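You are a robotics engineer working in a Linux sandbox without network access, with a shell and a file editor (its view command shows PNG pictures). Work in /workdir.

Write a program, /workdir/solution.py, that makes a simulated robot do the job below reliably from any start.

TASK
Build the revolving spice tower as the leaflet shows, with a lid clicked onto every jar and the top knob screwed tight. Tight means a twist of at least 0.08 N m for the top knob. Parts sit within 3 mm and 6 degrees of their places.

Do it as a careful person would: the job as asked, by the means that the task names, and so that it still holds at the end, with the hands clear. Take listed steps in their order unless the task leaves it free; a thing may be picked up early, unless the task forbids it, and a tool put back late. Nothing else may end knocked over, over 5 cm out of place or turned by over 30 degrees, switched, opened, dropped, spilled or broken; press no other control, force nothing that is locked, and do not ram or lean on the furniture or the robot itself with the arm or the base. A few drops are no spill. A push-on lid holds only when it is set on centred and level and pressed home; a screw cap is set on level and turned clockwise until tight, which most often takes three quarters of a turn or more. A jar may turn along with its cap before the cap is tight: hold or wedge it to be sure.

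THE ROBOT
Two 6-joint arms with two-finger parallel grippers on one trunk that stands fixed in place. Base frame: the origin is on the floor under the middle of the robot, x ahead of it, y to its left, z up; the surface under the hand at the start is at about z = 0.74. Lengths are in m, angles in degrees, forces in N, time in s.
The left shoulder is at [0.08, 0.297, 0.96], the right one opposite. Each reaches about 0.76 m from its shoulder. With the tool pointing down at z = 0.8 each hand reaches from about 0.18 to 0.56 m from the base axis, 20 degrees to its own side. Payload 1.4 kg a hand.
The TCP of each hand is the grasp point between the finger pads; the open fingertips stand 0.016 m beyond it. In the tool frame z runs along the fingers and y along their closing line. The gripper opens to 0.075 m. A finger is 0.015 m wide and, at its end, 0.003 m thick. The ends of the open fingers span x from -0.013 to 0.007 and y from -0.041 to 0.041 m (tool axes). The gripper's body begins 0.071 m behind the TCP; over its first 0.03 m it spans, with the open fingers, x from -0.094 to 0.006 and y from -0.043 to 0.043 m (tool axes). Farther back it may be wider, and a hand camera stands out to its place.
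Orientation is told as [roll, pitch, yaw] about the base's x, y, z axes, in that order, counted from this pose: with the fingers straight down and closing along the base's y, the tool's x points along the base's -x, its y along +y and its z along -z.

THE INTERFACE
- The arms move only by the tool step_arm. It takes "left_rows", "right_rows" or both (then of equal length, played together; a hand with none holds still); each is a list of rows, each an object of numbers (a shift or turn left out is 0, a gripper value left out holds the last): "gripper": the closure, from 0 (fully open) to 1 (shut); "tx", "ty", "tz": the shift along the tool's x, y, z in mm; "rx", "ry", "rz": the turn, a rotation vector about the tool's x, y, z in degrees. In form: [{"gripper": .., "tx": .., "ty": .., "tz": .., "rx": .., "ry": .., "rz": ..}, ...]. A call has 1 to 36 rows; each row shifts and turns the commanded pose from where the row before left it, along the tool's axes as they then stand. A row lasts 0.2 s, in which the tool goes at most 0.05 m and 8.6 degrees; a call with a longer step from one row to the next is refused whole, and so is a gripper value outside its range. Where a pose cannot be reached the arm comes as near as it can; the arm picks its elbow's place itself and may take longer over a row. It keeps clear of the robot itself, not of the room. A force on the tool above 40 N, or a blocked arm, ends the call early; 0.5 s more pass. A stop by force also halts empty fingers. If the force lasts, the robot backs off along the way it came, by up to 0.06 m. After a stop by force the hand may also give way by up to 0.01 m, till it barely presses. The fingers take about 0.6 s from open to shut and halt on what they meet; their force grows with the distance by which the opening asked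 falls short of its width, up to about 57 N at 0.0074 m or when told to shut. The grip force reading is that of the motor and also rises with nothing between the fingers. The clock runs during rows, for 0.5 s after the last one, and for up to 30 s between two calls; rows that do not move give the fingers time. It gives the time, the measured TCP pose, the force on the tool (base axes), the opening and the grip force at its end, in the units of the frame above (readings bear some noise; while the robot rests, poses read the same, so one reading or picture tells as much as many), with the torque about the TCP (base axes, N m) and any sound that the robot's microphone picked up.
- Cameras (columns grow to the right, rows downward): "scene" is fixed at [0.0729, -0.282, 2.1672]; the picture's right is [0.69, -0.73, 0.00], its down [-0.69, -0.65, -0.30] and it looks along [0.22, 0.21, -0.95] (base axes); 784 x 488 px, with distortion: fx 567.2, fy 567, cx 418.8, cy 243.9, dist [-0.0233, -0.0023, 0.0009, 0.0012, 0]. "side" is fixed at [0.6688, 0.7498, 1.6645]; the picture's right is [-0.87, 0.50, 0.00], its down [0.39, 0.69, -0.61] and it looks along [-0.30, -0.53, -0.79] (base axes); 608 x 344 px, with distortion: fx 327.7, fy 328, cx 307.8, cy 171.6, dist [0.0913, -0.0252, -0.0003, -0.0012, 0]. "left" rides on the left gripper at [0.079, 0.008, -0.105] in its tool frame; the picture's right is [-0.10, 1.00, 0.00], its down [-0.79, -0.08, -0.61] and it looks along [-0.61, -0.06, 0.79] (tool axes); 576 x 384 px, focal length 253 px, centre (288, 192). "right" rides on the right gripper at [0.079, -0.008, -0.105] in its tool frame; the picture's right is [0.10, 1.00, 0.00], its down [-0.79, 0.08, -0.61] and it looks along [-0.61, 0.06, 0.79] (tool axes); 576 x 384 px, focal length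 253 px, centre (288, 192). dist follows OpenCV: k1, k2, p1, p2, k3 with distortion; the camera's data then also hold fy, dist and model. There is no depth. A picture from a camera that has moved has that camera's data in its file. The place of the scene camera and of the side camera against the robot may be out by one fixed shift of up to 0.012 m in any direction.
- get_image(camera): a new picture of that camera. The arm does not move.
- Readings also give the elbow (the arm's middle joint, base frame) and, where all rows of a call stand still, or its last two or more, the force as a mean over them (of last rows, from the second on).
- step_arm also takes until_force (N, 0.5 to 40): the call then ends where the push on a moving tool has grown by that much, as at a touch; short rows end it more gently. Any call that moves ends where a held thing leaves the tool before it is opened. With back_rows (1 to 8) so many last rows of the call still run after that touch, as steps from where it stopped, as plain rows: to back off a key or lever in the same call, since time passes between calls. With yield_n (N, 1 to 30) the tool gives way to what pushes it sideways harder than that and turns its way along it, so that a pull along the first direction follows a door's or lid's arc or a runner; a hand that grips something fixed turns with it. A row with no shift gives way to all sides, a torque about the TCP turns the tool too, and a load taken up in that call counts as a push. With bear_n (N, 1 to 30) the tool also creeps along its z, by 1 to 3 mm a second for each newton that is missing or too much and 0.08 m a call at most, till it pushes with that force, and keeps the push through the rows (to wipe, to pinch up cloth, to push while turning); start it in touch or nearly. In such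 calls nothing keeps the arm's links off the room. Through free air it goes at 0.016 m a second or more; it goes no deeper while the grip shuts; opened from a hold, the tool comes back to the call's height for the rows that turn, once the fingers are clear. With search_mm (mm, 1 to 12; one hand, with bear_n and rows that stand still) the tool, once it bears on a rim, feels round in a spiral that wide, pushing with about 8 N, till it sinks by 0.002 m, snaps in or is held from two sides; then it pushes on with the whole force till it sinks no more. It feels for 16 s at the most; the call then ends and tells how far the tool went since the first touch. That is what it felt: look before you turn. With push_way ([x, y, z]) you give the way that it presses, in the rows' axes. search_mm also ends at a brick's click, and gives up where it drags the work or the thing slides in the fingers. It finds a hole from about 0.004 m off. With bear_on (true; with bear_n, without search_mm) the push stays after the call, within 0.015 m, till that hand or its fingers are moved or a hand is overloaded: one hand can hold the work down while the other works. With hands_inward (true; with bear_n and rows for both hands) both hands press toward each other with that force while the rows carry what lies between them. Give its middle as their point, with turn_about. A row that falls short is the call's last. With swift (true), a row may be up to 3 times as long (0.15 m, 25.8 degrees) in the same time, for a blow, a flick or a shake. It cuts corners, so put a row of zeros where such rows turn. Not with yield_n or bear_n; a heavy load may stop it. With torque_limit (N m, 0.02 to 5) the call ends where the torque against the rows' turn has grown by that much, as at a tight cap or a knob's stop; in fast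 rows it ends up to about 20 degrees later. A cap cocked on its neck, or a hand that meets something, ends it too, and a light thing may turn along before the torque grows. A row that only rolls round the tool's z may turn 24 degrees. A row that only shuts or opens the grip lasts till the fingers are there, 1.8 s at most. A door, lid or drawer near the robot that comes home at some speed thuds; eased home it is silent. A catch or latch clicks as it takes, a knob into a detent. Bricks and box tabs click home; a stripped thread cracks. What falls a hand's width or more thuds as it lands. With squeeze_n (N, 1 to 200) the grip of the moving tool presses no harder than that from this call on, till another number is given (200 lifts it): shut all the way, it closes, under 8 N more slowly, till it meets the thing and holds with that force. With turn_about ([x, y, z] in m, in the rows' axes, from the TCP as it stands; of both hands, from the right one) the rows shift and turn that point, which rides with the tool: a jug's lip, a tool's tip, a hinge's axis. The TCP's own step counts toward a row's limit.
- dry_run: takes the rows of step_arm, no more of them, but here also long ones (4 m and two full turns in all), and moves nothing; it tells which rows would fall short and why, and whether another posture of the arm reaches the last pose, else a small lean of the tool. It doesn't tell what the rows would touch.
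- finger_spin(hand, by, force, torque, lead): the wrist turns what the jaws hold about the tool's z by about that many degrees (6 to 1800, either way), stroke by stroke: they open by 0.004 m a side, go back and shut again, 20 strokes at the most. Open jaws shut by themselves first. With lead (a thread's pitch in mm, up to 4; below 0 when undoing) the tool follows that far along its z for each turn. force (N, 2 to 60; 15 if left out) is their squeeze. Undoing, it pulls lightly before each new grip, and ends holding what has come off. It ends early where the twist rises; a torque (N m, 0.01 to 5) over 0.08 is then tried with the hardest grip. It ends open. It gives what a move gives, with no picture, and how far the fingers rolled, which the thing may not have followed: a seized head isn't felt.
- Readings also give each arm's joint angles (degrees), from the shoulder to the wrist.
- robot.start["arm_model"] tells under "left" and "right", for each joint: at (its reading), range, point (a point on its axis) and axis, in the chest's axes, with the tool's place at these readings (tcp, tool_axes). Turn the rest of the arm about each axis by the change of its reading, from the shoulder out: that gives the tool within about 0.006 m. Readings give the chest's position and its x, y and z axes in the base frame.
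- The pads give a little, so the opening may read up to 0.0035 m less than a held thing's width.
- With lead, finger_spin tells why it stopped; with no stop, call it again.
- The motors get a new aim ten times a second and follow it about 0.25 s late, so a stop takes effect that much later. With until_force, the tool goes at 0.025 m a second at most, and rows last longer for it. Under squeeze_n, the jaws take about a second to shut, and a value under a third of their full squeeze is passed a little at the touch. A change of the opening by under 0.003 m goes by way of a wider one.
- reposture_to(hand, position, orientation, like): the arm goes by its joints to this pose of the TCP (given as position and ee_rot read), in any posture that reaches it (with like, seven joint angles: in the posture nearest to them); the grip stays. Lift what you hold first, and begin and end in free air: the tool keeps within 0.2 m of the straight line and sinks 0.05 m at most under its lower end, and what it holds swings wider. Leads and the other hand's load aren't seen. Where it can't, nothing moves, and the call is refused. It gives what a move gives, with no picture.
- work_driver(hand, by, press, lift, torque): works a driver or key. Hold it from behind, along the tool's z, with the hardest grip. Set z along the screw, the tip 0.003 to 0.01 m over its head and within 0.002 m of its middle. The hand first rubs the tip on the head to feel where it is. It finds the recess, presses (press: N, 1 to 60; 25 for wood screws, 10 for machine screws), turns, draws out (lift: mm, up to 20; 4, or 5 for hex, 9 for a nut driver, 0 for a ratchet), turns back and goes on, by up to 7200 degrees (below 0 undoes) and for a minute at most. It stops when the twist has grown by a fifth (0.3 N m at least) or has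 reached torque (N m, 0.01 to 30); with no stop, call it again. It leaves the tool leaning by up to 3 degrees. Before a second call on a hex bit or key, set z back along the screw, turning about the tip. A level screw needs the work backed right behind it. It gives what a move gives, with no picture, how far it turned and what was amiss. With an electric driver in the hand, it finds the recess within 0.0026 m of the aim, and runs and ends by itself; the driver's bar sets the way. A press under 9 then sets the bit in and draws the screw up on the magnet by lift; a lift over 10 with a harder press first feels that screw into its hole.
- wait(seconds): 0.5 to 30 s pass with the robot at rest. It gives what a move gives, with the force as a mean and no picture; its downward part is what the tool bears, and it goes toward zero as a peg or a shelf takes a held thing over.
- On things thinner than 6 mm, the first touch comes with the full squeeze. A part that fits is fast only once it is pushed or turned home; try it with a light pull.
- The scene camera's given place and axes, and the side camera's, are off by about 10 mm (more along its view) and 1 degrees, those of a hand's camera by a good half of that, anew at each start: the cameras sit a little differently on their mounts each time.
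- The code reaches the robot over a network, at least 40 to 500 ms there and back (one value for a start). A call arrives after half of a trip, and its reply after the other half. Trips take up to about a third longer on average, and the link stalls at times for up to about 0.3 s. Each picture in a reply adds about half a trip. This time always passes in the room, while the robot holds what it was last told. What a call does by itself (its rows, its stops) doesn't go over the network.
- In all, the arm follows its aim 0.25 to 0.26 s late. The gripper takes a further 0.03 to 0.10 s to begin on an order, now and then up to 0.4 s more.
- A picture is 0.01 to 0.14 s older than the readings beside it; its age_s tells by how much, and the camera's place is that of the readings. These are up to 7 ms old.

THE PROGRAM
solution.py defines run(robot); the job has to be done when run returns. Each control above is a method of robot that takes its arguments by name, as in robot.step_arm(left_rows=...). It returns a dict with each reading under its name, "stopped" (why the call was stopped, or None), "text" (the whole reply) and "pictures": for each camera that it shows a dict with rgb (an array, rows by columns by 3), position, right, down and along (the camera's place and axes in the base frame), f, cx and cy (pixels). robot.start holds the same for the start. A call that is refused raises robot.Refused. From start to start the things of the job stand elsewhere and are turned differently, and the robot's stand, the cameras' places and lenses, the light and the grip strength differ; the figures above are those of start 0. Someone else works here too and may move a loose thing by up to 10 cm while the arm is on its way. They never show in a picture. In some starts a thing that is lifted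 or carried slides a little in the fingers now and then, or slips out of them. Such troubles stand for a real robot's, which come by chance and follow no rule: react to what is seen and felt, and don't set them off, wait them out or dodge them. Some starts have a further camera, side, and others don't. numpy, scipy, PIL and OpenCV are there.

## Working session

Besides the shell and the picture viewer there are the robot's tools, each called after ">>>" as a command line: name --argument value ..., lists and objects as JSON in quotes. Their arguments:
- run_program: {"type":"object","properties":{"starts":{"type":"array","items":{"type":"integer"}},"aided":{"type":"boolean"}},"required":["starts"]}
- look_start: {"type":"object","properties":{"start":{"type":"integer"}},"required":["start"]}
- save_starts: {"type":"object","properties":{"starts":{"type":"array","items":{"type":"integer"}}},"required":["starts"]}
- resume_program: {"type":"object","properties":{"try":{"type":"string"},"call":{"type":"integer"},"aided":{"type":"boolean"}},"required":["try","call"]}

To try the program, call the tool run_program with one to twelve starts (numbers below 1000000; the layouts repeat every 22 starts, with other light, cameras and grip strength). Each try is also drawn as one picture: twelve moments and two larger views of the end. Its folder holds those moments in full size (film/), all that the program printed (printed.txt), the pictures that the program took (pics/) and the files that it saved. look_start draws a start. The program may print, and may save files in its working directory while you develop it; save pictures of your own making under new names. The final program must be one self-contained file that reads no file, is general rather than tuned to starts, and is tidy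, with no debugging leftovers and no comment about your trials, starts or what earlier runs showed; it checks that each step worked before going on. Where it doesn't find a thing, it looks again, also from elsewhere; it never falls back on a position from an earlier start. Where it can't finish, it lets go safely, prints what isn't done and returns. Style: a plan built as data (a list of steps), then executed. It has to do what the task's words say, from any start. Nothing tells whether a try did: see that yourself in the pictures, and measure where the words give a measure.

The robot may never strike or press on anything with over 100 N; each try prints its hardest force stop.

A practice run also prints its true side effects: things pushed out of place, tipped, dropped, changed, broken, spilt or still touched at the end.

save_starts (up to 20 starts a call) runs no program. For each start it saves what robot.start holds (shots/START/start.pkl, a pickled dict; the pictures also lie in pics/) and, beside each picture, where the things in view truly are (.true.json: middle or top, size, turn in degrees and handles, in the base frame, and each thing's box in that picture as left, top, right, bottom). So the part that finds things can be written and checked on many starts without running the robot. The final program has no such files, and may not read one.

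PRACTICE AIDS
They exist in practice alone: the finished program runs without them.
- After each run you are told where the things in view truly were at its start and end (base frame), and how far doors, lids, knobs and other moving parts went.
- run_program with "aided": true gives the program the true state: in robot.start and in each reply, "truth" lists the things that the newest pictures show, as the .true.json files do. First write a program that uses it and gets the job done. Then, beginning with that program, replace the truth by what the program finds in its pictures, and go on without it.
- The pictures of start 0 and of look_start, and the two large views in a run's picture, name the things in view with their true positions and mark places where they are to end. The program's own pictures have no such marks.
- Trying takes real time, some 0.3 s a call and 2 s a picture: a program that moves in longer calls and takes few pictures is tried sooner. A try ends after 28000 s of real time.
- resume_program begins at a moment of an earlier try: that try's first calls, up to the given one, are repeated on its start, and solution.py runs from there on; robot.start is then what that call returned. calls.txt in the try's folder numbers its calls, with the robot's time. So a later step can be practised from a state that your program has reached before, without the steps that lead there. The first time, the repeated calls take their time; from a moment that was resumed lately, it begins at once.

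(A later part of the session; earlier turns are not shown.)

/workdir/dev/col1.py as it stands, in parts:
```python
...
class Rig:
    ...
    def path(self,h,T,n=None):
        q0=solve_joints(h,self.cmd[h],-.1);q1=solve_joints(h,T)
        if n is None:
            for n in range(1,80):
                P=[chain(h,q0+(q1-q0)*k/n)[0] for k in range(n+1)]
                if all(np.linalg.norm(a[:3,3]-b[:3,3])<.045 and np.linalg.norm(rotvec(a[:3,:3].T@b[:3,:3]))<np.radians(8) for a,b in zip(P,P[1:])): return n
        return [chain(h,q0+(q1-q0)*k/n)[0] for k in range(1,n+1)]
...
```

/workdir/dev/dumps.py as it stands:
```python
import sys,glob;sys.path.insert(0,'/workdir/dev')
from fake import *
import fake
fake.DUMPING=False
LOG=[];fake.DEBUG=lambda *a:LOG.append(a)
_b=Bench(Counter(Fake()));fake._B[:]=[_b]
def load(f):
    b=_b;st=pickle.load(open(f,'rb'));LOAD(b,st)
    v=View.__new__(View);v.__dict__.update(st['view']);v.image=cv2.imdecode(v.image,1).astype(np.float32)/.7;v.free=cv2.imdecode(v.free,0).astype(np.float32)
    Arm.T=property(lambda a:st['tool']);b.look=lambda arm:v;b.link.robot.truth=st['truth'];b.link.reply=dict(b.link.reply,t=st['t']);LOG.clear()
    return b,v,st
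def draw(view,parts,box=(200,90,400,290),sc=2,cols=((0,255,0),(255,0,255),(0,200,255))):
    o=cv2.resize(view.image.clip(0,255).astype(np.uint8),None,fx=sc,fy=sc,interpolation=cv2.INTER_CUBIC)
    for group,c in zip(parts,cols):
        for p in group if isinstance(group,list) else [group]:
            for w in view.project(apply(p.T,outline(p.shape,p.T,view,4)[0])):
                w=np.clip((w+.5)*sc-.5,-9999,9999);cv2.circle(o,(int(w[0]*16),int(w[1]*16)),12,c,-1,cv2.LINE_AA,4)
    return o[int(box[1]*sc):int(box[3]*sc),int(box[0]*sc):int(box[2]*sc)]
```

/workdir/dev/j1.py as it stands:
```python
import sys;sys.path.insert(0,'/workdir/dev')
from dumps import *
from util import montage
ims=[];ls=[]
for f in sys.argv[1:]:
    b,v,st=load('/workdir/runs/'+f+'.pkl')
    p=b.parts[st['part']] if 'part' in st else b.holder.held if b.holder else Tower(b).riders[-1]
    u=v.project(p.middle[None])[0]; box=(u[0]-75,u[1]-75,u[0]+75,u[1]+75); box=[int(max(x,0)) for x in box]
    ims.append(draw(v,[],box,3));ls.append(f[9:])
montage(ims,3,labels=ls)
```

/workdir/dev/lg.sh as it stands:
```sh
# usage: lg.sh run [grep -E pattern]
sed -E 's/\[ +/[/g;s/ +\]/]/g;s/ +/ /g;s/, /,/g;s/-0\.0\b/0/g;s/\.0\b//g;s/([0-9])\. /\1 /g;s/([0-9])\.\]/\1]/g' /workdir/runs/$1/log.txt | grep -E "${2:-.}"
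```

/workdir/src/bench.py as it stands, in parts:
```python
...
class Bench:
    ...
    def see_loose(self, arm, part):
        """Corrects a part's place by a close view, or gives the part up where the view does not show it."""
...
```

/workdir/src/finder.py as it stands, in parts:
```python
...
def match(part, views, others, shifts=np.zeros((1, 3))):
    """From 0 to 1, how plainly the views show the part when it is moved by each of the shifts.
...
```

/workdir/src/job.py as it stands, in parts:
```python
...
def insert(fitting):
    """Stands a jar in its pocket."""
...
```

View /workdir/dev/v.png

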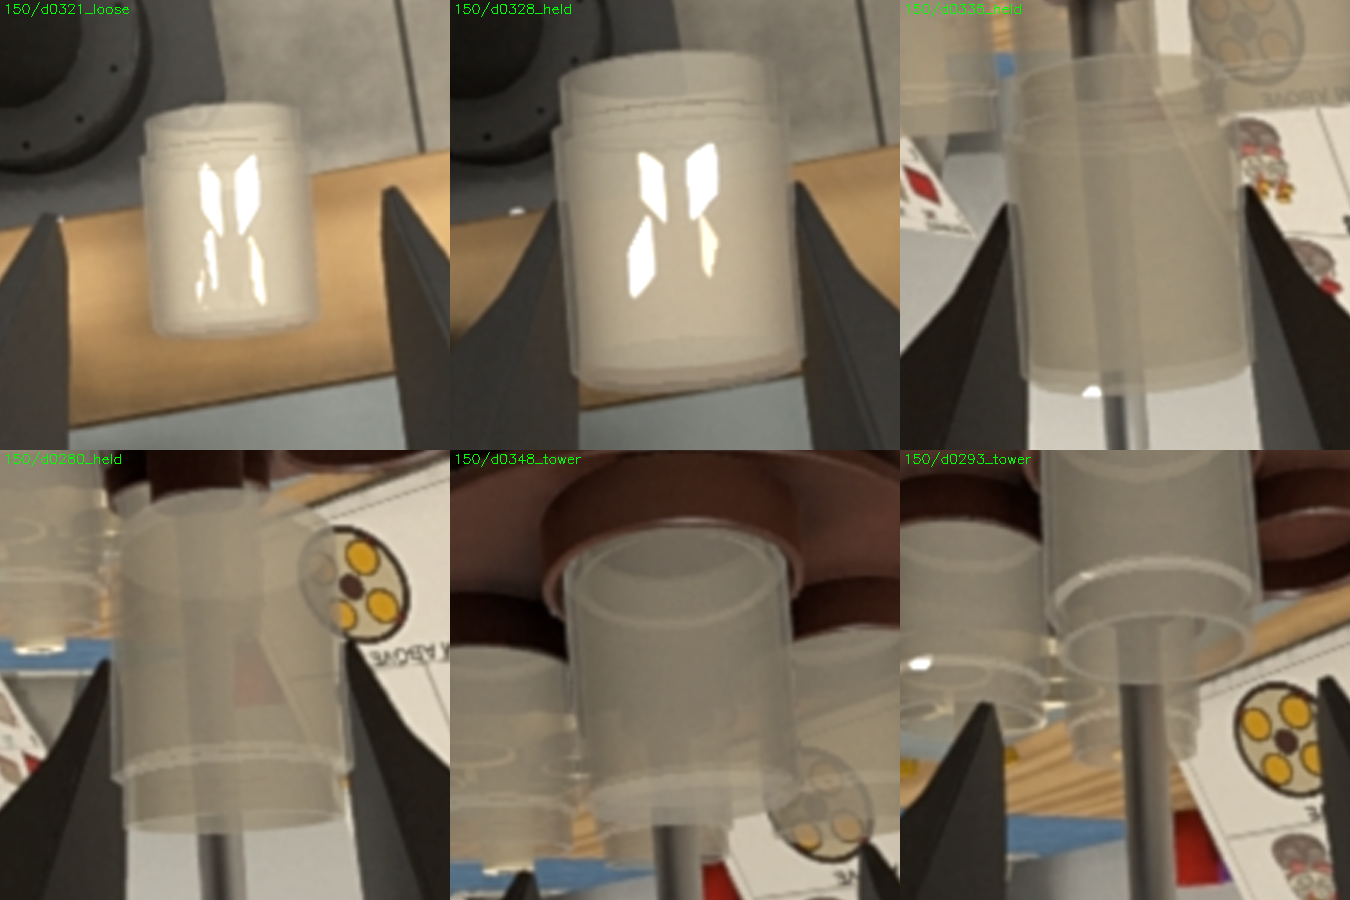

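```bash
cd /workdir; cat > dev/j2.py <<'E'
import sys;sys.path.insert(0,'/workdir/dev')
from dumps import *
import dumps
fs=sorted(glob.glob('/workdir/runs/*/d*_loose.pkl'))
print(len(fs))
for f in fs:
    st=pickle.load(open(f,'rb'))
    n,d=st['parts'][st['part']]
    if 'jar' not in n or d['T'][2,2]>.7: continue
    b,v,st=load(f);p=b.parts[st['part']];T0=p.T.copy();arm=b.arms[v.camera];out=[]
    ts=[t for t in st['truth'] or [] if np.linalg.norm(np.array(t['centre'])-p.middle)<.02]
    for T in (T0,T0@p.shape.flip):
        b,v,st=load(f);p=b.parts[st['part']];p.T=T
        try:b.see_loose(arm,p)
        except Trouble:pass
        out.append([a for a in LOG if a[0]=='hover'][0][2:])
    print(f[14:],n,T0[:3,2].round(2),[(round(float(s),2),x.tolist()) for s,x in out],[(t['yaw'],t['tilt']) for t in ts])
E
python3 dev/j2.py; bash dev/lg.sh 025_start146 | sed -n 235,425p | cut -c1-170
```

```text
540
019_start45/d0376_loose.pkl large jar [-0.99 -0.13 -0.03] [(0.6, [4.1, -1.0, 0.0]), (0.52, [3.2, -1.1, 0.0])] [(96.0, 91)]
019_start45/d0401_loose.pkl large jar [-0.  1.  0.] [(0.65, [-0.4, -2.8, 0.0]), (0.56, [-1.2, -3.1, 0.0])] [(0.0, 90)]
019_start45/d0433_loose.pkl large jar [-0.01  1.    0.  ] [(0.86, [5.4, 0.8, -0.2]), (0.61, [6.6, 0.8, -0.2])] [(0.0, 90)]
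019_start45/d1092_loose.pkl small jar [-1.   -0.04 -0.06] [(0.6, [-0.8, -1.2, -0.1]), (0.53, [-1.6, 0.9, -0.1])] [(88.0, 91)]
019_start45/d1114_loose.pkl small jar [-0.5   0.87  0.  ] [(0.7, [-0.2, -0.7, 0.0]), (0.53, [-1.3, -0.9, -0.0])] [(29.0, 91)]
019_start45/d1190_loose.pkl small jar [-0.5   0.87 -0.  ] [(0.68, [0.0, 0.2, 0.0]), (0.49, [0.8, 0.5, 0.0])] [(29.0, 91)]
022_start94/d0965_loose.pkl small jar [-0.98 -0.18 -0.03] [(0.81, [-1.5, -0.7, -0.8]), (0.69, [0.5, -0.5, 0.0])] [(96.0, 91)]
024_start140/d0838_loose.pkl small jar [ 0.11 -0.99 -0.03] [(0.68, [0.0, -1.2, -0.1]), (0.54, [1.0, -1.0, -0.0])] [(-174.0, 90)]
024_start144/d0363_loose.pkl large jar [-0.99  0.12 -0.03] [(0.8, [0.1, 0.6, 0.0]), (0.66, [-0.6, 0.3, -0.0])] [(-92.0, 91)]
024_start144/d0383_loose.pkl large jar [-0.  1.  0.] [(0.76, [-0.9, -7.7, -0.1]), (0.62, [-1.6, -8.0, -0.1])] [(0.0, 90)]
024_start144/d0446_loose.pkl large jar [-0.01  1.    0.  ] [(0.67, [0.3, 0.5, -0.0]), (0.44, [1.3, 0.4, -0.0])] [(0.0, 90)]
025_start146/d1142_loose.pkl small jar [-0.9   0.1  -0.43] [(0.53, [6.6, -0.6, 3.3]), (0.35, [6.7, -0.6, 3.2])] [(38.0, 19)]
025_start150/d0321_loose.pkl large jar [ 0.99 -0.1   0.05] [(0.58, [-0.6, 0.1, 0.0]), (0.73, [-0.2, -0.1, 0.0])] [(84.0, 91)]
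025_start151/d0922_loose.pkl small jar [-1.   -0.01 -0.05] [(0.8, [-0.5, 0.6, 0.0]), (0.71, [-0.3, 1.1, 0.0])] [(-94.0, 91)]
926 === saved p11 call 479
926 plan small carousel [0.64 -0.28 0.75] [-0 -0 1] 2.807 [('right',44,44,44)]
930 hover small carousel 0.145 [-6.9 -2.9 -1.5]
930 FORGET small carousel [0.64 -0.28 0.75]
930 TROUBLE the small carousel is no longer where it was ['fetch','pick','see_loose']
930 === saved p11_ call 482
946 === saved search0946 call 492
946 search 4 [('small carousel',[0.619,-0.339,0.749],[0,0,1])] []
946 plan small carousel [0.62 -0.34 0.75] [-0 0 1] 2.806 [('right',44,44,44)]
953 hover small carousel 0.73 [0.5 -0.1 0]
956 descend [[-0.9,-0.9,1]]
957 grip 23 24
959 held 0.724 [1.5 -0.1 0.2] err [-1 2 -0] 0/0
964 held 0.733 [0.3 0.3 -0] err [1 2 -1] 0/0
964 rod 0.462 [0 0.5 -0.5 -0]
967 descend [[-0.1,1,-1.6]]
975 stud [-0.9 1.1 0.7] [0.2 -0.3 -4.9] [0.3 -1 -13.2]
981 slid 1 [1.5 0.1 1]
986 tower 0.558 [1.8 -0.7 1 -0.5]
986 placed small carousel 0.707 True
986 === saved p12 call 513
986 plan small jar [0.45 -0.3 0.75] [-0 0 1] 3.095 [('right',24,24,24)]
991 hover small jar 0.812 [1.4 -0.6 0.2]
994 descend [[0.1,1.7,0]]
996 grip 34.2 36
998 held 0.757 [2.3 -0.4 -0] err [-2 2 -0] 0/0
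1002 held 0.457 [-0.3 -0.2 -0] err [-2 1 0] 13/13
1002 tower 0.764 [-1.6 -1.2 0.6 0.3]
1006 descend [[-1.1,1.6,0.2]]
1010 hook 0.43 [4.9 1.6 3.7] [-2.1 0.9 1] -> [-1.9 2.5 -1.7]
1012 down [-0.3 1.8 1.1]
1016 tower 0.604 [-0.8 1 -0.2 -2]
1016 placed small jar 0.661 True
1016 === saved p13 call 531
1016 plan small jar [0.37 -0.47 0.74] [-0 0 1] 3.696 [('right',24,24,24)]
1016 revolve right -45.409 -45.409 30
1021 tower 0.593 [1.3 -1.7 -0.5 0.4]
1028 swept [-0.4 -5.4 0.6]
1032 tower 0.55 [-1.2 -0.2 0.3 5.6]
1032 plan small jar [0.37 -0.47 0.74] [-0 0 1] 2.7 [('right',24,24,24)]
1040 hover small jar 0.851 [1.9 0.2 0.3]
1042 descend [[0.7,-1.1,0.4]]
1044 grip 34.7 36
1046 held 0.781 [2 -0.5 -0] err [-2 2 -0] 0/0
1050 held 0.671 [0.7 -0.5 -0] err [-1 1 -0] 12/12
1050 tower 0.737 [0.5 0 0.6 0.7]
1054 descend [[1.1,0.1,2.4]]
1058 hook 0.46 [7.1 0.1 6.1] [-1.7 -0.9 1.5] -> [-3.4 -1.7 -1]
1060 down [0.8 -0.7 7.4]
1064 held 0.602 [0.2 -0 -0] err [-1 -0 0] 1/1
1064 tower 0.828 [-0.3 1.6 -0.2 2.9]
1068 descend [[1.4,1.5,1.5]]
1072 hook 0.47 [7.4 1.5 5.3] [-1.1 -0.6 1.7] -> [-1.3 -2.1 -1.3]
1075 down [1.3 -0.9 4]
1078 tower 0.585 [-0.9 -1.7 -0.3 0.8]
1078 placed small jar 0.778 True
1078 === saved p14 call 567
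1078 plan small jar [0.66 -0.56 0.74] [-0 0 1] 3.925 [('right',52,52,52)]
1078 revolve right -100.174 -100.174 35
1084 tower 0.597 [0.5 -0.9 -0.4 0.1]
1094 swept [-1.2 -6.3 0.3]
1098 tower 0.581 [-0.7 -0 -0 7.5]
1098 plan small jar [0.66 -0.56 0.74] [-0 0 1] 2.956 [('right',52,52,52)]
1106 hover small jar 0.826 [1 -1.2 0.3]
1112 descend [[-1.8,2.2,-2.2],[-0.4,1.6,-0.9]]
1114 grip 34.4 36
1116 held 0.602 [0.2 -0.1 -0] err [-1 2 0] 0/0
1121 held 0.539 [0.3 0.1 -0] err [-1 2 -0] 12/12
1121 tower 0.703 [0.9 -0.8 0.4 -0]
1125 descend [[0.7,1.1,0.8]]
1129 hook 1.2 [6.7 1.1 9] [-1 0 0] -> [-1.1 -1.2 -6]
1131 down [0.3 -2.1 1.6]
1135 tower 0.539 [0.7 0.5 -0 2.9]
1135 placed small jar 0.503 True
1135 === saved p15 call 597
1135 plan small jar [0.75 -0.4 0.78] [-0.9 0.1 -0.43] 10.375 [('right',-60,56,30),('left',52,-38,52)]
1142 hover small jar 0.529 [6.6 -0.6 3.3]
1145 descend [[-0.2,2.4,-0.8]]
1146 grip 34.2 36
1149 held 0.432 [-5.5 2.8 -0] err [-1 0 -5] 20/116
1156 held 0.492 [0.7 2 0] err [-3 0 -9] 44/91
1164 descend [[-2.2,-0.3,13],[-1.8,-0.3,13],[-1,-0.1,13],[-0.6,-1.1,13.1]]
1165 TROUBLE something is in the way of the right hand ['fetch','lay_ready','put_down','descend']
1165 === saved p15_ call 611
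1175 held 0.45 [-1.8 0.7 0] err [-8 -4 0] 123/12
1175 tower 0.529 [-1.9 -2.1 -0.6 -0.1]
1179 descend [[-1.6,0,-0.3]]
1182 hook -1.44 [4.4 -0 -8] [-0 2.5 1.2] -> [-3.3 -0.5 -2.1]
1185 down [-3.9 1.1 2.5]
1189 tower 0.461 [0.9 1.2 0.6 0.9]
1189 placed small jar -0.228 True
1208 === saved search1208 call 633
1208 search 4 [] []
1208 === saved p16 call 633
1208 plan yellow lid [0.57 -0.44 0.75] [0 -0 1] 2.835 [('right',44,44,44)]
1215 hover yellow lid 0.902 [-0.2 -0.4 -0.1]
1217 descend [[0.6,0.2,1.2]]
1218 grip 37.2 38
1220 held 0.721 [0.2 0.6 0] 
1225 held 0.711 [1.8 -1 0.1] 
1225 tower 0.519 [-2.4 1.7 0.5 -0.4]
1229 descend [[0.6,-0.4,2.1]]
1233 hook 0.39 [6.1 -0.4 5.4] [-3.8 -0 0.7] -> [-1.7 0.6 -6.6]
1233 EXTRA {'heard': 'snap'}
1235 press 5 [-1.17 0.64 11.71] ['snap']
1240 tower 0.47 [2 -0.3 -0 -0.1]
1240 placed yellow lid 0.901 True
1240 === saved p17 call 652
1240 plan yellow lid [0.49 -0.54 0.74] [-0 -0 1] 3.875 [('right',44,44,45)]
1240 revolve right 76.662 76.655 31
1246 tower 0.539 [-1.5 0.7 -0.4 0.5]
1254 swept [-1.2 4.7 0.8]
1259 tower 0.601 [-1.9 -0.9 -0.6 -6.4]
1259 plan yellow lid [0.49 -0.54 0.74] [-0 -0 1] 2.895 [('right',44,44,44)]
1266 hover yellow lid 0.846 [0.5 -0.5 0.1]
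1268 descend [[0.1,-0.5,0]]
1270 grip 37.2 38
1271 held 0.55 [-0 -0.3 0.1] 
1278 held 0.543 [0.1 0.3 -0.1] 
1278 tower 0.602 [-0.6 1.5 0.2 0.1]
1285 descend [[0.5,1.1,2.5],[0.4,1.3,-1.1]]
1289 hook 0.38 [5.9 1.3 2.2] [-0.8 0.1 0.2] -> [-2.6 -0.7 -5.7]
1289 EXTRA {'heard': 'snap'}
1290 press 5 [-0.28 1.94 9.97] ['snap']
1295 tower 0.531 [2.6 -1.1 0.7 0.2]
1295 placed yellow lid 0.906 True
1295 === saved p18 call 683
1295 plan yellow lid [0.48 -0.45 0.75] [-0 -0 1] 3.878 [('right',44,44,45)]
1295 revolve right 95.31 95.297 30
1301 tower 0.532 [-2.4 -0.3 -0.7 0.3]
1311 swept [-0.1 4.6 1.5]
1315 tower 0.598 [-0.8 -1.5 0.1 -7.7]
1315 plan yellow lid [0.48 -0.45 0.75] [-0 -0 1] 2.905 [('right',44,44,44)]
1322 hover yellow lid 0.901 [0.2 -0 0]
1324 descend [[-0.9,1.9,0.4]]
1325 grip 36.7 38
1327 held 0.704 [0 0.1 0] 
1332 held 0.626 [-0.1 -0.2 0.1] 
1332 tower 0.612 [-1.4 1.8 0.6 -0.5]
1336 descend [[0.6,1,-1.2]]
1340 hook 0.38 [6.1 1 2] [-4 -1.6 -1.1] -> [-3.4 -1 -5.9]
1342 press 5 [-0.89 1.39 11.23] []
1342 EXTRA {'heard': 'snap'}
1343 press 10 [1.16 0.47 10.56] ['snap']
1348 tower 0.608 [1.7 -2.1 -0 0.3]
1348 placed yellow lid 0.9 True
1348 === saved p19 call 713
1348 plan yellow lid [0.38 -0.27 0.74] [-0 -0 1] 3.934 [('right',40,40,40)]
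1348 revolve right 99.229 99.226 35
1354 tower 0.601 [-1.5 0.6 -0.2 -0.4]
1364 swept [-4 6.1 0.3]
1368 tower 0.609 [-0.7 -1.2 0.1 -9.9]
1368 plan yellow lid [0.38 -0.27 0.74] [-0 -0 1] 2.982 [('right',40,40,40)]
1374 hover yellow lid 0.867 [0.6 -1.7 0.2]
1376 descend [[-0.4,-2.1,-0.5]]
1378 grip 37 38
1379 held 0.761 [-0.5 -1.8 -0.2] 
1385 held 0.607 [0 -0 -0.1] 
1385 tower 0.54 [-1.5 1.7 -0.3 0.6]
1389 descend [[1.2,-2.5,1]]
1395 hook 0.29 [6.7 -2.5 3.7] [2.4 0.1 6.9] [-0.1 0.9 8.8] -> [2 -2.2 1]
1398 held 0.731 [0.1 -0 -0.1] 
1398 tower 0.542 [1.5 -3.5 -0.3 -4.4]
1403 descend [[0.9,1.1,1.1]]
1409 hook 0.28 [4.4 1.1 3.8] [1.6 -1.7 5.8] [-0.4 -0.1 6.2] -> [1.5 -1.5 -2.9]
1410 press 5 [-0.06 1.17 12.33] []
1412 press 10 [2.16 -1.64 11.83] []
1416 tower 0.468 [-1.2 1.3 -0.2 -8.8]
1416 placed yellow lid 0.127 True
1432 === saved search1432 call 762
1432 search 4 [] []
1432 === saved p20 call 762
1432 touch yellow lid right [21 24 97 10 88 0] [4.24 0.08 4.24] 45 [0 0 36.25]
1444 descend [[1.9,0.4,2.7]]
1445 press 4 [1.42 2.24 13.31] []
1446 press 10 [2.14 2.11 13.38] []
1447 press 15 [2.12 1.98 12.36] []
1448 press 20 [-68.81 5.53 -88.4] []
1448 EXTRA {'heard': 'thud'}
1454 TROUBLE the yellow lid has not clicked ['press_home']
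1454 === saved p20_ call 771
1454 touch yellow lid right [21 24 97 10 88 0] [4.24 0.08 4.24] 45 [0 0 36.25]
1459 descend [[0.7,-0.8,-0.3]]
1461 press 4 [-0.13 1.56 10.43] ['thud']
1462 press 10 [0.18 0.42 9.95] ['thud']
1463 press 15 [0.39 1.1 9.02] ['thud']
1464 press 20 [0.92 2.37 9.51] ['thud']
1468 TROUBLE the yellow lid has not clicked ['press_home']
1468 === saved p20_ call 780
1468 touch yellow lid right [21 24 97 10 88 0] [4.24 0.08 4.24] 45 [0 0 36.25]
1472 descend [[0.3,0.1,-0.7]]
```

```bash
cd /workdir; bash dev/lg.sh 025_start146 "search|not conf|FORGET|survey" | cut -c1-250; cat dev/sv6.py dev/se.py; python3 dev/j1.py 025_start146/d1142_loose 025_start146/d1149_held 025_start146/d1156_held 025_start146/d1175_held 025_start146/d1189_tower 025_start146/d1416_tower; ls runs/025_start146/pics | head -30
```

```text
73 survey 17 21 0.279
634 FORGET red lid [0.77 0.14 0.74]
671 === saved search0671 call 349
671 search 4 [('red lid',[0.747,0.183,0.74],[0,0,1])] []
686 FORGET red lid [0.75 0.18 0.74]
712 === saved search0712 call 371
712 search 4 [('red lid',[0.741,0.22,0.74],[0,0,1])] []
726 FORGET red lid [0.74 0.22 0.74]
752 === saved search0752 call 393
752 search 4 [('red lid',[0.733,0.261,0.74],[0,0,1])] []
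930 FORGET small carousel [0.64 -0.28 0.75]
946 === saved search0946 call 492
946 search 4 [('small carousel',[0.619,-0.339,0.749],[0,0,1])] []
1208 === saved search1208 call 633
1208 search 4 [] []
1432 === saved search1432 call 762
1432 search 4 [] []
from sv import *
np.set_printoptions(precision=1)
for run in sys.argv[1:]:
    b=replay(run);t0=time.time();b.survey();T=truth(run);E=[];bad=[]
    names={'large jar':'large spice jar','small jar':'small spice jar','spacer tube':'spacer tube','red lid':'large spice jar lid'}
    for p in b.parts:
        ts=[t for t in T if t['name']==names.get(p.shape.name)]
        if not ts: continue
        t=min(ts,key=lambda t:np.linalg.norm(np.array(t['centre'])-p.middle))
        if np.linalg.norm(t['centre']-p.middle)<.005:E.append(p.middle-t['centre'])
        else: bad.append((p.shape.name,(p.middle*1e3).round(),round(np.linalg.norm(t['centre']-p.middle)*1e3)))
    E=np.array(E)*1e3
    print(run,len(b.parts),E.mean(0),E.std(0),'mat %.2f'%match(b.site.mat,[b.overhead],b.parts)[0],[s.name for s in b.missing()],bad,round(time.time()-t0),flush=True)
    b.link.robot.n=0;b.out=None;fake.SAVE(b,'/tmp/sv_'+run,True)
from dumps import *
import util
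def loads(f):
    b=_b;st=pickle.load(open(f,'rb'));LOAD(b,st);V=[]
    for d in st['views']:
        v=View.__new__(View);v.__dict__.update(d);v.image=v.image.astype(np.float32);v.free=v.free.astype(np.float32);V.append(v)
    return b,V
from dumps import _b
if __name__=='__main__':
    ims=[]
    for f in sys.argv[4:]:
        b,V=loads('/workdir/runs/'+f);shape=[s for s in SHAPES if s.name==sys.argv[1]][0];p=Part(shape,pose(None,(float(sys.argv[2]),float(sys.argv[3]),.74)))
        marked=[with_patches(b.site,v,shape.colour,b.parts) for v in V];pl=likely_places(b.site,shape,marked);print(np.round(pl,3))
        for x in pl[:3]: print([(round(s,2),q.place.round(3)) for s,q in recognise(b.site,[shape],x,marked,b.parts)])
        for v in best_views(V,p.middle,4):
            c=v.project(p.middle);im=draw(v,[p],(0,0,900,900),1)*(.5+.5*v.free[...,None]);ims.append(util.crop(im,*c,80,2))
    util.montage(ims,4)
000_left.json
000_left.png
000_right.json
000_right.png
000_scene.json
000_scene.png
000_side.json
000_side.png
007_scene.json
007_scene.png
009_left.json
009_left.png
012_left.json
012_left.png
014_left.json
014_left.png
017_left.json
017_left.png
019_left.json
019_left.png
022_left.json
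022_left.png
024_left.json
024_left.png
026_left.json
026_left.png
031_right.json
031_right.png
034_right.json
034_right.png
```

View /workdir/dev/v.png

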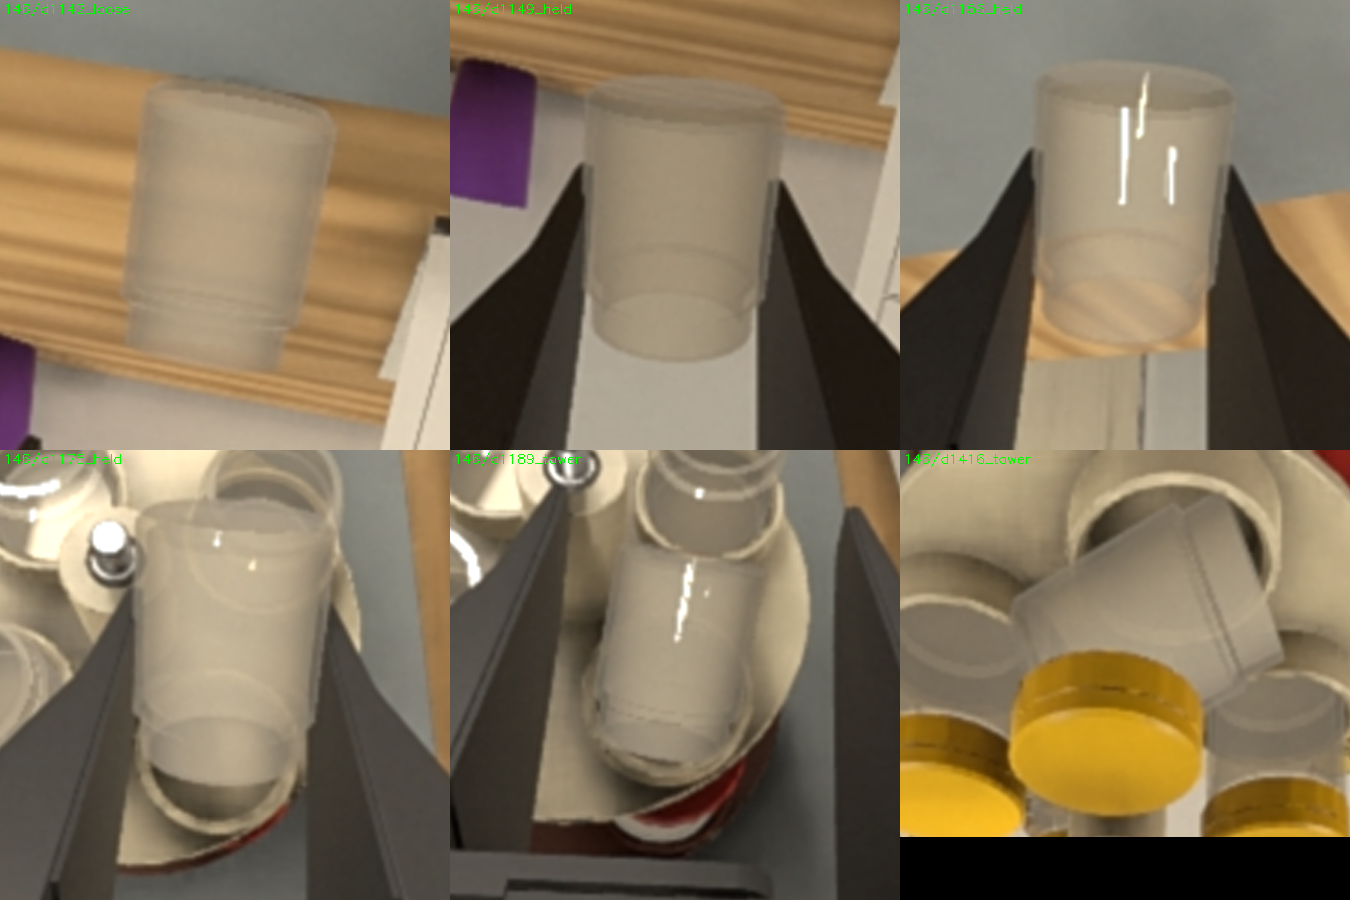

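```bash
cd /workdir; grep -h -c "" runs/02[2-5]*/log.txt | wc -l; grep "TROUBLE\|thud" runs/019*/log.txt runs/02[0-5]*/log.txt | grep -v "did not show\|025_start150\|press_home\|press " | cut -c6-170; echo; bash dev/lg.sh 025_start150 | sed -n 238,335p | grep -v "hook\|descend\|tower" | cut -c1-150; cat dev/sv.py
```

```text
24
019_start44/log.txt:88 TROUBLE the large carousel is no longer where it was ['fetch', 'pick', 'see_loose']
019_start44/log.txt:1052 TROUBLE the yellow lid has slid in the fingers ['__init__', 'look']
019_start44/log.txt:1058 TROUBLE the yellow lid has slid in the fingers ['__init__', 'look']
019_start44/log.txt:1083 TROUBLE the yellow lid has slid in the fingers ['__init__', 'look']
019_start44/log.txt:1089 TROUBLE the yellow lid has slid in the fingers ['__init__', 'look']
019_start44/log.txt:1095 TROUBLE the yellow lid has slid in the fingers ['__init__', 'look']
019_start44/log.txt:1118 TROUBLE the yellow lid has slid in the fingers ['__init__', 'look']
019_start45/log.txt:478 TROUBLE the red lid is no longer where it was ['fetch', 'pick', 'see_loose']
019_start45/log.txt:1476 TROUBLE the yellow lid has slid in the fingers ['__init__', 'look']
019_start45/log.txt:1497 TROUBLE the yellow lid has slid in the fingers ['set_on', 'attempts', 'look']
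019_start45/log.txt:2096 TROUBLE the left arm was stopped: stopped in row 10 (left hand): the held thing left the tool; the commanded pose is now the measured one ['
019_start45/log.txt:2098 TROUBLE the left arm was stopped: stopped in row 3 (left hand): the held thing left the tool; the commanded pose is now the measured one ['t
019_start47/log.txt:1368 TROUBLE the right arm was stopped: out of reach ['fetch', 'pick', 'go', 'travel', 'fly', 'follow', 'play']
019_start48/log.txt:945 TROUBLE the yellow lid is no longer where it was ['fetch', 'pick', 'see_loose']
019_start48/log.txt:1109 TROUBLE the yellow lid has slid in the fingers ['__init__', 'look']
019_start48/log.txt:1593 TROUBLE no yellow lid can be brought into a hand ['fetch']
019_start48/log.txt:2041 TROUBLE no yellow lid can be brought into a hand ['fetch']
019_start48/log.txt:2255 TROUBLE the right arm was stopped: stopped in row 7 (right hand): the force on the tool passed its limit at 40 N (the readings are from afte
019_start48/log.txt:2704 TROUBLE no yellow lid can be brought into a hand ['fetch']
019_start48/log.txt:2780 TROUBLE the right arm was stopped: stopped in row 6 (right hand): the force on the tool passed its limit at 40 N (the readings are from afte
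019_start48/log.txt:3036 TROUBLE the right arm was stopped: stopped in row 7 (right hand): the force on the tool passed its limit at 40 N (the readings are from afte
019_start54/log.txt:591 TROUBLE the red lid has slid in the fingers ['__init__', 'look']
019_start54/log.txt:1677 TROUBLE the left arm was stopped: stopped in row 9 (left hand): the held thing left the tool; the commanded pose is now the measured one ['t
019_start54/log.txt:2125 TROUBLE the left arm was stopped: stopped in row 6 (left hand): the held thing left the tool; the commanded pose is now the measured one ['t
019_start54/log.txt:2568 TROUBLE the left arm was stopped: stopped in row 9 (left hand): the held thing left the tool; the commanded pose is now the measured one ['t
019_start54/log.txt:2972 TROUBLE the left arm was stopped: stopped in row 10 (left hand): the held thing left the tool; the commanded pose is now the measured one ['
019_start54/log.txt:3422 TROUBLE the left arm was stopped: stopped in row 10 (left hand): the held thing left the tool; the commanded pose is now the measured one ['
019_start58/log.txt:553 TROUBLE the large jar does not go into its place ['insert', 'attempts']
019_start58/log.txt:957 TROUBLE something is in the way of the left hand ['fetch', 'draw_near', 'touch', 'descend']
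019_start58/log.txt:997 TROUBLE a red lid is not to be seen ['fetch']
019_start58/log.txt:1147 TROUBLE a red lid is not to be seen ['fetch']
019_start58/log.txt:1230 TROUBLE something is in the way of the left hand ['fetch', 'draw_near', 'touch', 'descend']
019_start58/log.txt:1303 TROUBLE a red lid is not to be seen ['fetch']
019_start58/log.txt:1441 TROUBLE a red lid is not to be seen ['fetch']
021_start58/log.txt:70 TROUBLE the red lid is out of reach
021_start58/log.txt:70 TROUBLE the red lid is out of reach
021_start58/log.txt:70 TROUBLE the red lid is out of reach
021_start58/log.txt:70 TROUBLE the red lid is out of reach
021_start58/log.txt:70 TROUBLE the red lid is out of reach
021_start80/log.txt:89 TROUBLE the red lid is out of reach
021_start80/log.txt:89 TROUBLE the red lid is out of reach
021_start80/log.txt:89 TROUBLE the red lid is out of reach
021_start80/log.txt:89 TROUBLE the red lid is out of reach
021_start80/log.txt:89 TROUBLE the red lid is out of reach
022_start101/log.txt:909 TROUBLE the small jar has slid in the fingers ['__init__', 'look']
022_start101/log.txt:978 TROUBLE the small jar does not go into its place ['insert', 'attempts']
022_start101/log.txt:1312 TROUBLE something is in the way of the right hand ['fetch', 'draw_near', 'touch', 'descend']
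022_start101/log.txt:1457 TROUBLE the yellow lid is out of reach ['fetch', 'draw_near', 'touch']
022_start101/log.txt:1457 TROUBLE the yellow lid is out of reach ['fetch', 'draw_near', 'touch']
022_start101/log.txt:1457 TROUBLE the yellow lid is out of reach ['fetch', 'draw_near', 'touch']
022_start101/log.txt:1457 TROUBLE the yellow lid is out of reach ['fetch', 'draw_near', 'touch']
022_start101/log.txt:1457 TROUBLE the yellow lid is out of reach ['fetch', 'draw_near', 'touch']
022_start102/log.txt:462 TROUBLE the red lid is no longer where it was ['fetch', 'pick', 'see_loose']
022_start102/log.txt:604 TROUBLE the red lid is out of reach ['fetch', 'draw_near', 'touch']
022_start102/log.txt:604 TROUBLE the red lid is out of reach ['fetch', 'draw_near', 'touch']
022_start102/log.txt:604 TROUBLE the red lid is out of reach ['fetch', 'draw_near', 'touch']
022_start102/log.txt:604 TROUBLE the red lid is out of reach ['fetch', 'draw_near', 'touch']
022_start102/log.txt:604 TROUBLE the red lid is out of reach ['fetch', 'draw_near', 'touch']
022_start102/log.txt:604 TROUBLE the red lid is out of reach ['fetch', 'draw_near', 'touch']
022_start93/log.txt:1608 TROUBLE the top knob is not tight ['tighten']
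022_start94/log.txt:1327 EXTRA {'heard': 'thud'}
022_start94/log.txt:1348 TROUBLE the top knob has not stayed in its place ['finish', 'check']
022_start94/log.txt:1358 TROUBLE the top knob is no longer where it was ['fetch', 'pick', 'see_loose']
022_start94/log.txt:1406 TROUBLE the top knob is no longer where it was ['fetch', 'pick', 'see_loose']
022_start94/log.txt:1444 TROUBLE the top knob is no longer where it was ['fetch', 'pick', 'see_loose']
022_start94/log.txt:1482 TROUBLE the top knob is no longer where it was ['fetch', 'pick', 'see_loose']
022_start94/log.txt:1520 TROUBLE the top knob is no longer where it was ['fetch', 'pick', 'see_loose']
023_start124/log.txt:302 TROUBLE a pose is out of reach
023_start125/log.txt:334 TROUBLE the small carousel does not go into its place ['thread', 'attempts']
024_start141/log.txt:1828 TROUBLE the top knob is not tight ['tighten']
024_start143/log.txt:1122 TROUBLE the top knob is no longer where it was ['fetch', 'pick', 'see_loose']
024_start144/log.txt:487 TROUBLE the red lid is no longer where it was ['fetch', 'pick', 'see_loose']
025_start146/log.txt:930 TROUBLE the small carousel is no longer where it was ['fetch', 'pick', 'see_loose']
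025_start146/log.txt:1165 TROUBLE something is in the way of the right hand ['fetch', 'lay_ready', 'put_down', 'descend']
025_start146/log.txt:1448 EXTRA {'heard': 'thud'}
025_start151/log.txt:773 TROUBLE the small jar is no longer where it was ['fetch', 'pick', 'see_loose']

830 TROUBLE the red lid does not go into its place ['set_on','attempts']
839 held 0.866 [-0.9 0.3 -0.2] err [0 -1 0] 90/90
846 hover red lid 0.839 [-0.1 -7.6 0.2]
846 === saved p07_ call 457
846 plan red lid [0.47 0.28 0.75] [-0 0 1] 3.861 [('left',40,40,40)]
846 revolve left 24.119 24.119 30
860 swept [0.3 9.2 0.3]
864 plan red lid [0.47 0.28 0.75] [-0 0 1] 2.896 [('left',40,40,40)]
871 hover red lid 0.917 [-1.5 0.5 -0.4]
874 grip 45.2 46
876 held 0.772 [0.6 2 0.1] err [0 -0 -0] 0/0
880 held 0.738 [-0.3 -0.4 -0.1] err [-1 -0 0] 12/12
892 held 0.742 [-0 0.2 0] err [-0 -0 1] 0/0
905 held 0.735 [-0 0.1 0.1] err [0 -1 -0] 0/0
917 held 0.722 [-0 0.1 0.1] err [-0 0 0] 1/1
930 TROUBLE the red lid does not go into its place ['set_on','attempts']
930 === saved p07_ call 505
933 held 0.63 [-0.1 -0 0.1] err [-1 1 -1] 12/12
946 held 0.667 [0 0.1 0.1] err [-0 -1 0] 1/0
960 held 0.716 [-0 -0 0.1] err [-0 0 0] 1/1
972 held 0.625 [0 0.1 0] err [-0 1 1] 1/0
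985 TROUBLE the red lid does not go into its place ['set_on','attempts']
985 === saved p07_ call 537
988 held 0.722 [-0.3 -0.3 -0.1] err [-0 1 -1] 11/12
999 held 0.666 [0 0.3 0] err [0 0 0] 1/0
1014 held 0.632 [-0.2 -0.5 -0.1] err [1 -0 0] 0/0
1027 held 0.702 [-0 0.2 -0.1] err [1 -0 1] 0/0
1038 TROUBLE the red lid does not go into its place ['set_on','attempts']
1042 held 0.785 [-0.1 0 -0.1] err [1 -1 -1] 0/0
1050 hover red lid 0.906 [-0.2 0.5 -0]
1050 === saved p07_ call 576
1050 plan red lid [0.55 0.38 0.74] [-0 -0 1] 2.917 [('left',40,40,40)]
1052 hover red lid 0.912 [0.2 -0.5 0]
1056 grip 45.2 46
1058 held 0.794 [0.3 1.3 -0.2] err [0 -1 0] 0/0
1062 held 0.722 [0.3 0.7 0.1] err [-1 1 -1] 12/12
1074 held 0.769 [-0 0.1 0.1] err [0 1 -0] 0/0
1088 held 0.734 [0 0.1 0.1] err [-0 1 0] 1/1
1099 held 0.738 [-0 -0 0.1] err [-0 -0 0] 0/0
1113 TROUBLE the red lid does not go into its place ['set_on','attempts']
1116 held 0.882 [-0 -0 0] err [1 0 -0] 1/0
1123 hover red lid 0.916 [-0.7 -0.1 -0.2]
1130 END
# replays a run's survey offline
import sys,glob,json;sys.path.insert(0,'/workdir/dev')
from fake import *
import fake,util
fake.DUMPING=False;LOG=[];fake.DEBUG=lambda *a:LOG.append(a)
def pic(f): d=json.load(open(f));d['rgb']=np.array(Image.open(f[:-4]+'png').convert('RGB'));return d
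def truth(run):
    n=int(run.split('start')[1])%22;f=glob.glob('/workdir/shots/%d/pics/*scene.true.json'%n)
    d=json.load(open(f[0]));return d if isinstance(d,list) else [v for v in d.values() if isinstance(v,list)][0]
def replay(run):
    D='/workdir/runs/'+run;F=sorted(f for f in glob.glob(D+'/pics/*.json') if 'true' not in f);L=[]
    F.sort(key=lambda f:int(os.path.basename(f).split('_')[0]))
    with open(D+'/lag.pkl','rb') as f:
        try:
            while len(L)<40: L.append(pickle.load(f))
        except EOFError: pass
    r=Fake();r.start=dict(r.start);b=Bench(Counter(r));fake._B[:]=[b];b.V=[]
    b.link.picture=lambda c:pic([f for f in F if c in f][1]);b.park=lambda *a:0
    def tour(arm,space,sights):
        out=[]
        for f in [f for f in F if arm.hand in os.path.basename(f)][1:9]:
            v=View(arm.hand,pic(f));e=lambda l:np.linalg.norm(apply(chain(arm.hand,l[2])[0],arm.calibration.mount[:3,3])-v.eye)
            l=min([l for l in L if l[0]==arm.hand][:9],key=e);v.q=l[2];v.drive=STIFFNESS*(l[3]-l[2]);out.append(v)
        M=np.mean([inverse(chain(arm.hand,v.q)[0])@v.T for v in out],0);arm.calibration.mount=arm.given=pose(rot(rotvec(M[:3,:3])),M[:3,3]);b.V+=out
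        return out
    b.tour=tour
    return b
def report(b,run):
    T=truth(run);P=[];Q=[]
    for p in b.parts:
        t=min(T,key=lambda t:np.linalg.norm(np.array(t['centre'])-p.middle))
        if np.linalg.norm(t['centre']-p.middle)<.035:P.append(p.middle);Q.append(t['centre'])
    P,Q=np.array(P),np.array(Q);R=Rotation.align_vectors(Q-Q.mean(0),P-P.mean(0))[0];res=(Q-Q.mean(0)-R.apply(P-P.mean(0)))*1e3
    print(run,len(b.parts),len(P),'shift',((Q-P).mean(0)*1e3).round(1),'rot',R.as_rotvec(degrees=True).round(2),'res',res.std(0).round(1),np.abs(res).max().round(1))
    for a in b.arms.values():
        c=a.calibration;print('  ',a.hand,'mount',(c.mount[:3,3]*1e3).round(1),(difference(c.mount,a.given)*[1e3,1e3,1e3,57.3,57.3,57.3]).round(1),'z',((c.values-c.USUAL)/c.SPREAD).round(1))
if __name__=='__main__':
    for run in sys.argv[1:]:
        b=replay(run);b.survey();report(b,run)
```

```bash
cd /workdir; python3 - <<'E'
import glob,re,numpy as np
for f in sorted(glob.glob('runs/019*/log.txt')+glob.glob('runs/02[0-5]*/log.txt')):
    L=open(f).read().splitlines();name=''
    for i,l in enumerate(L):
        if ' plan ' in l: name=' '.join(l.split()[2:4])
        m=re.match(r'(\d+) held ([\d.-]+) \[(.*?)\](.*)',l)
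        if m:
            d=np.array(m[3].split(),float)
            first='grip' in L[i-1]
            if np.abs(d).max()>(4 if first else 2.5): print(f[5:-8],m[1],name,'first' if first else 'later',m[2],d,re.sub(' +',' ',m[4]))
E
```

```text
019_start44 1052 yellow lid later 0.603 [  4.8   1.6 -23.5]  
019_start44 1058 yellow lid later 0.805 [-4.7  0.2 24.3]  
019_start44 1083 yellow lid later 0.599 [  6.1   1.9 -25.7]  
019_start44 1089 yellow lid later 0.806 [-5.1  0.6 27. ]  
019_start44 1095 yellow lid later 0.57 [  4.1   0.8 -23.1]  
019_start44 1118 yellow lid later 0.555 [-2.8 -0.9  9.4]  
019_start45 182 large jar later 0.691 [ 2.3 -4.5 -0. ]  err [5. 0. 0.] 12/12
019_start45 655 red lid first 0.595 [-3.8 -2.  12.2]  err [ 9. -7. 5.] 14/24
019_start45 1476 yellow lid later 0.501 [-7.4 -1.8 26.1]  
019_start45 1480 yellow lid later 0.367 [-0.8 -2.7  0. ]  
019_start45 1494 yellow lid later 0.646 [  7.7   8.6 -24.4]  
019_start48 1109 yellow lid later 0.563 [-5.  -3.8 15.3]  
019_start54 591 red lid later 0.506 [-5.4 -3.6 15. ]  err [1. 3. 3.] 12/27
019_start58 164 large jar later 0.09 [ 0.3  3.  -0. ]  err [ 1. 8. -1.] 12/12
022_start101 909 small jar later 0.669 [9.4 1.5 0.1]  err [-7. -0. -4.] 13/12
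022_start101 1099 yellow lid first 0.701 [  1.6  -3.2 -14.3]  
022_start94 732 small carousel later 0.618 [-2.6 -0.   0.1]  err [-1. -0. 0.] 2/2
022_start94 782 small carousel later 0.575 [ 3.8 -0.2 -0. ]  err [-3. 0. 0.] 2/1
024_start141 708 spacer tube first 0.742 [ 0.6 -8.9  0. ]  err [ 1. 1. -1.] 0/1
024_start148 521 red lid first 0.492 [1.6 4.5 0. ]  err [ 0. -1. 0.] 15/14
025_start146 316 large jar first 0.623 [ 4.3 -0.4  0. ]  err [-5. 1. 2.] 0/0
025_start146 1149 small jar first 0.432 [-5.5  2.8 -0. ]  err [-1. 0. -5.] 20/116
```

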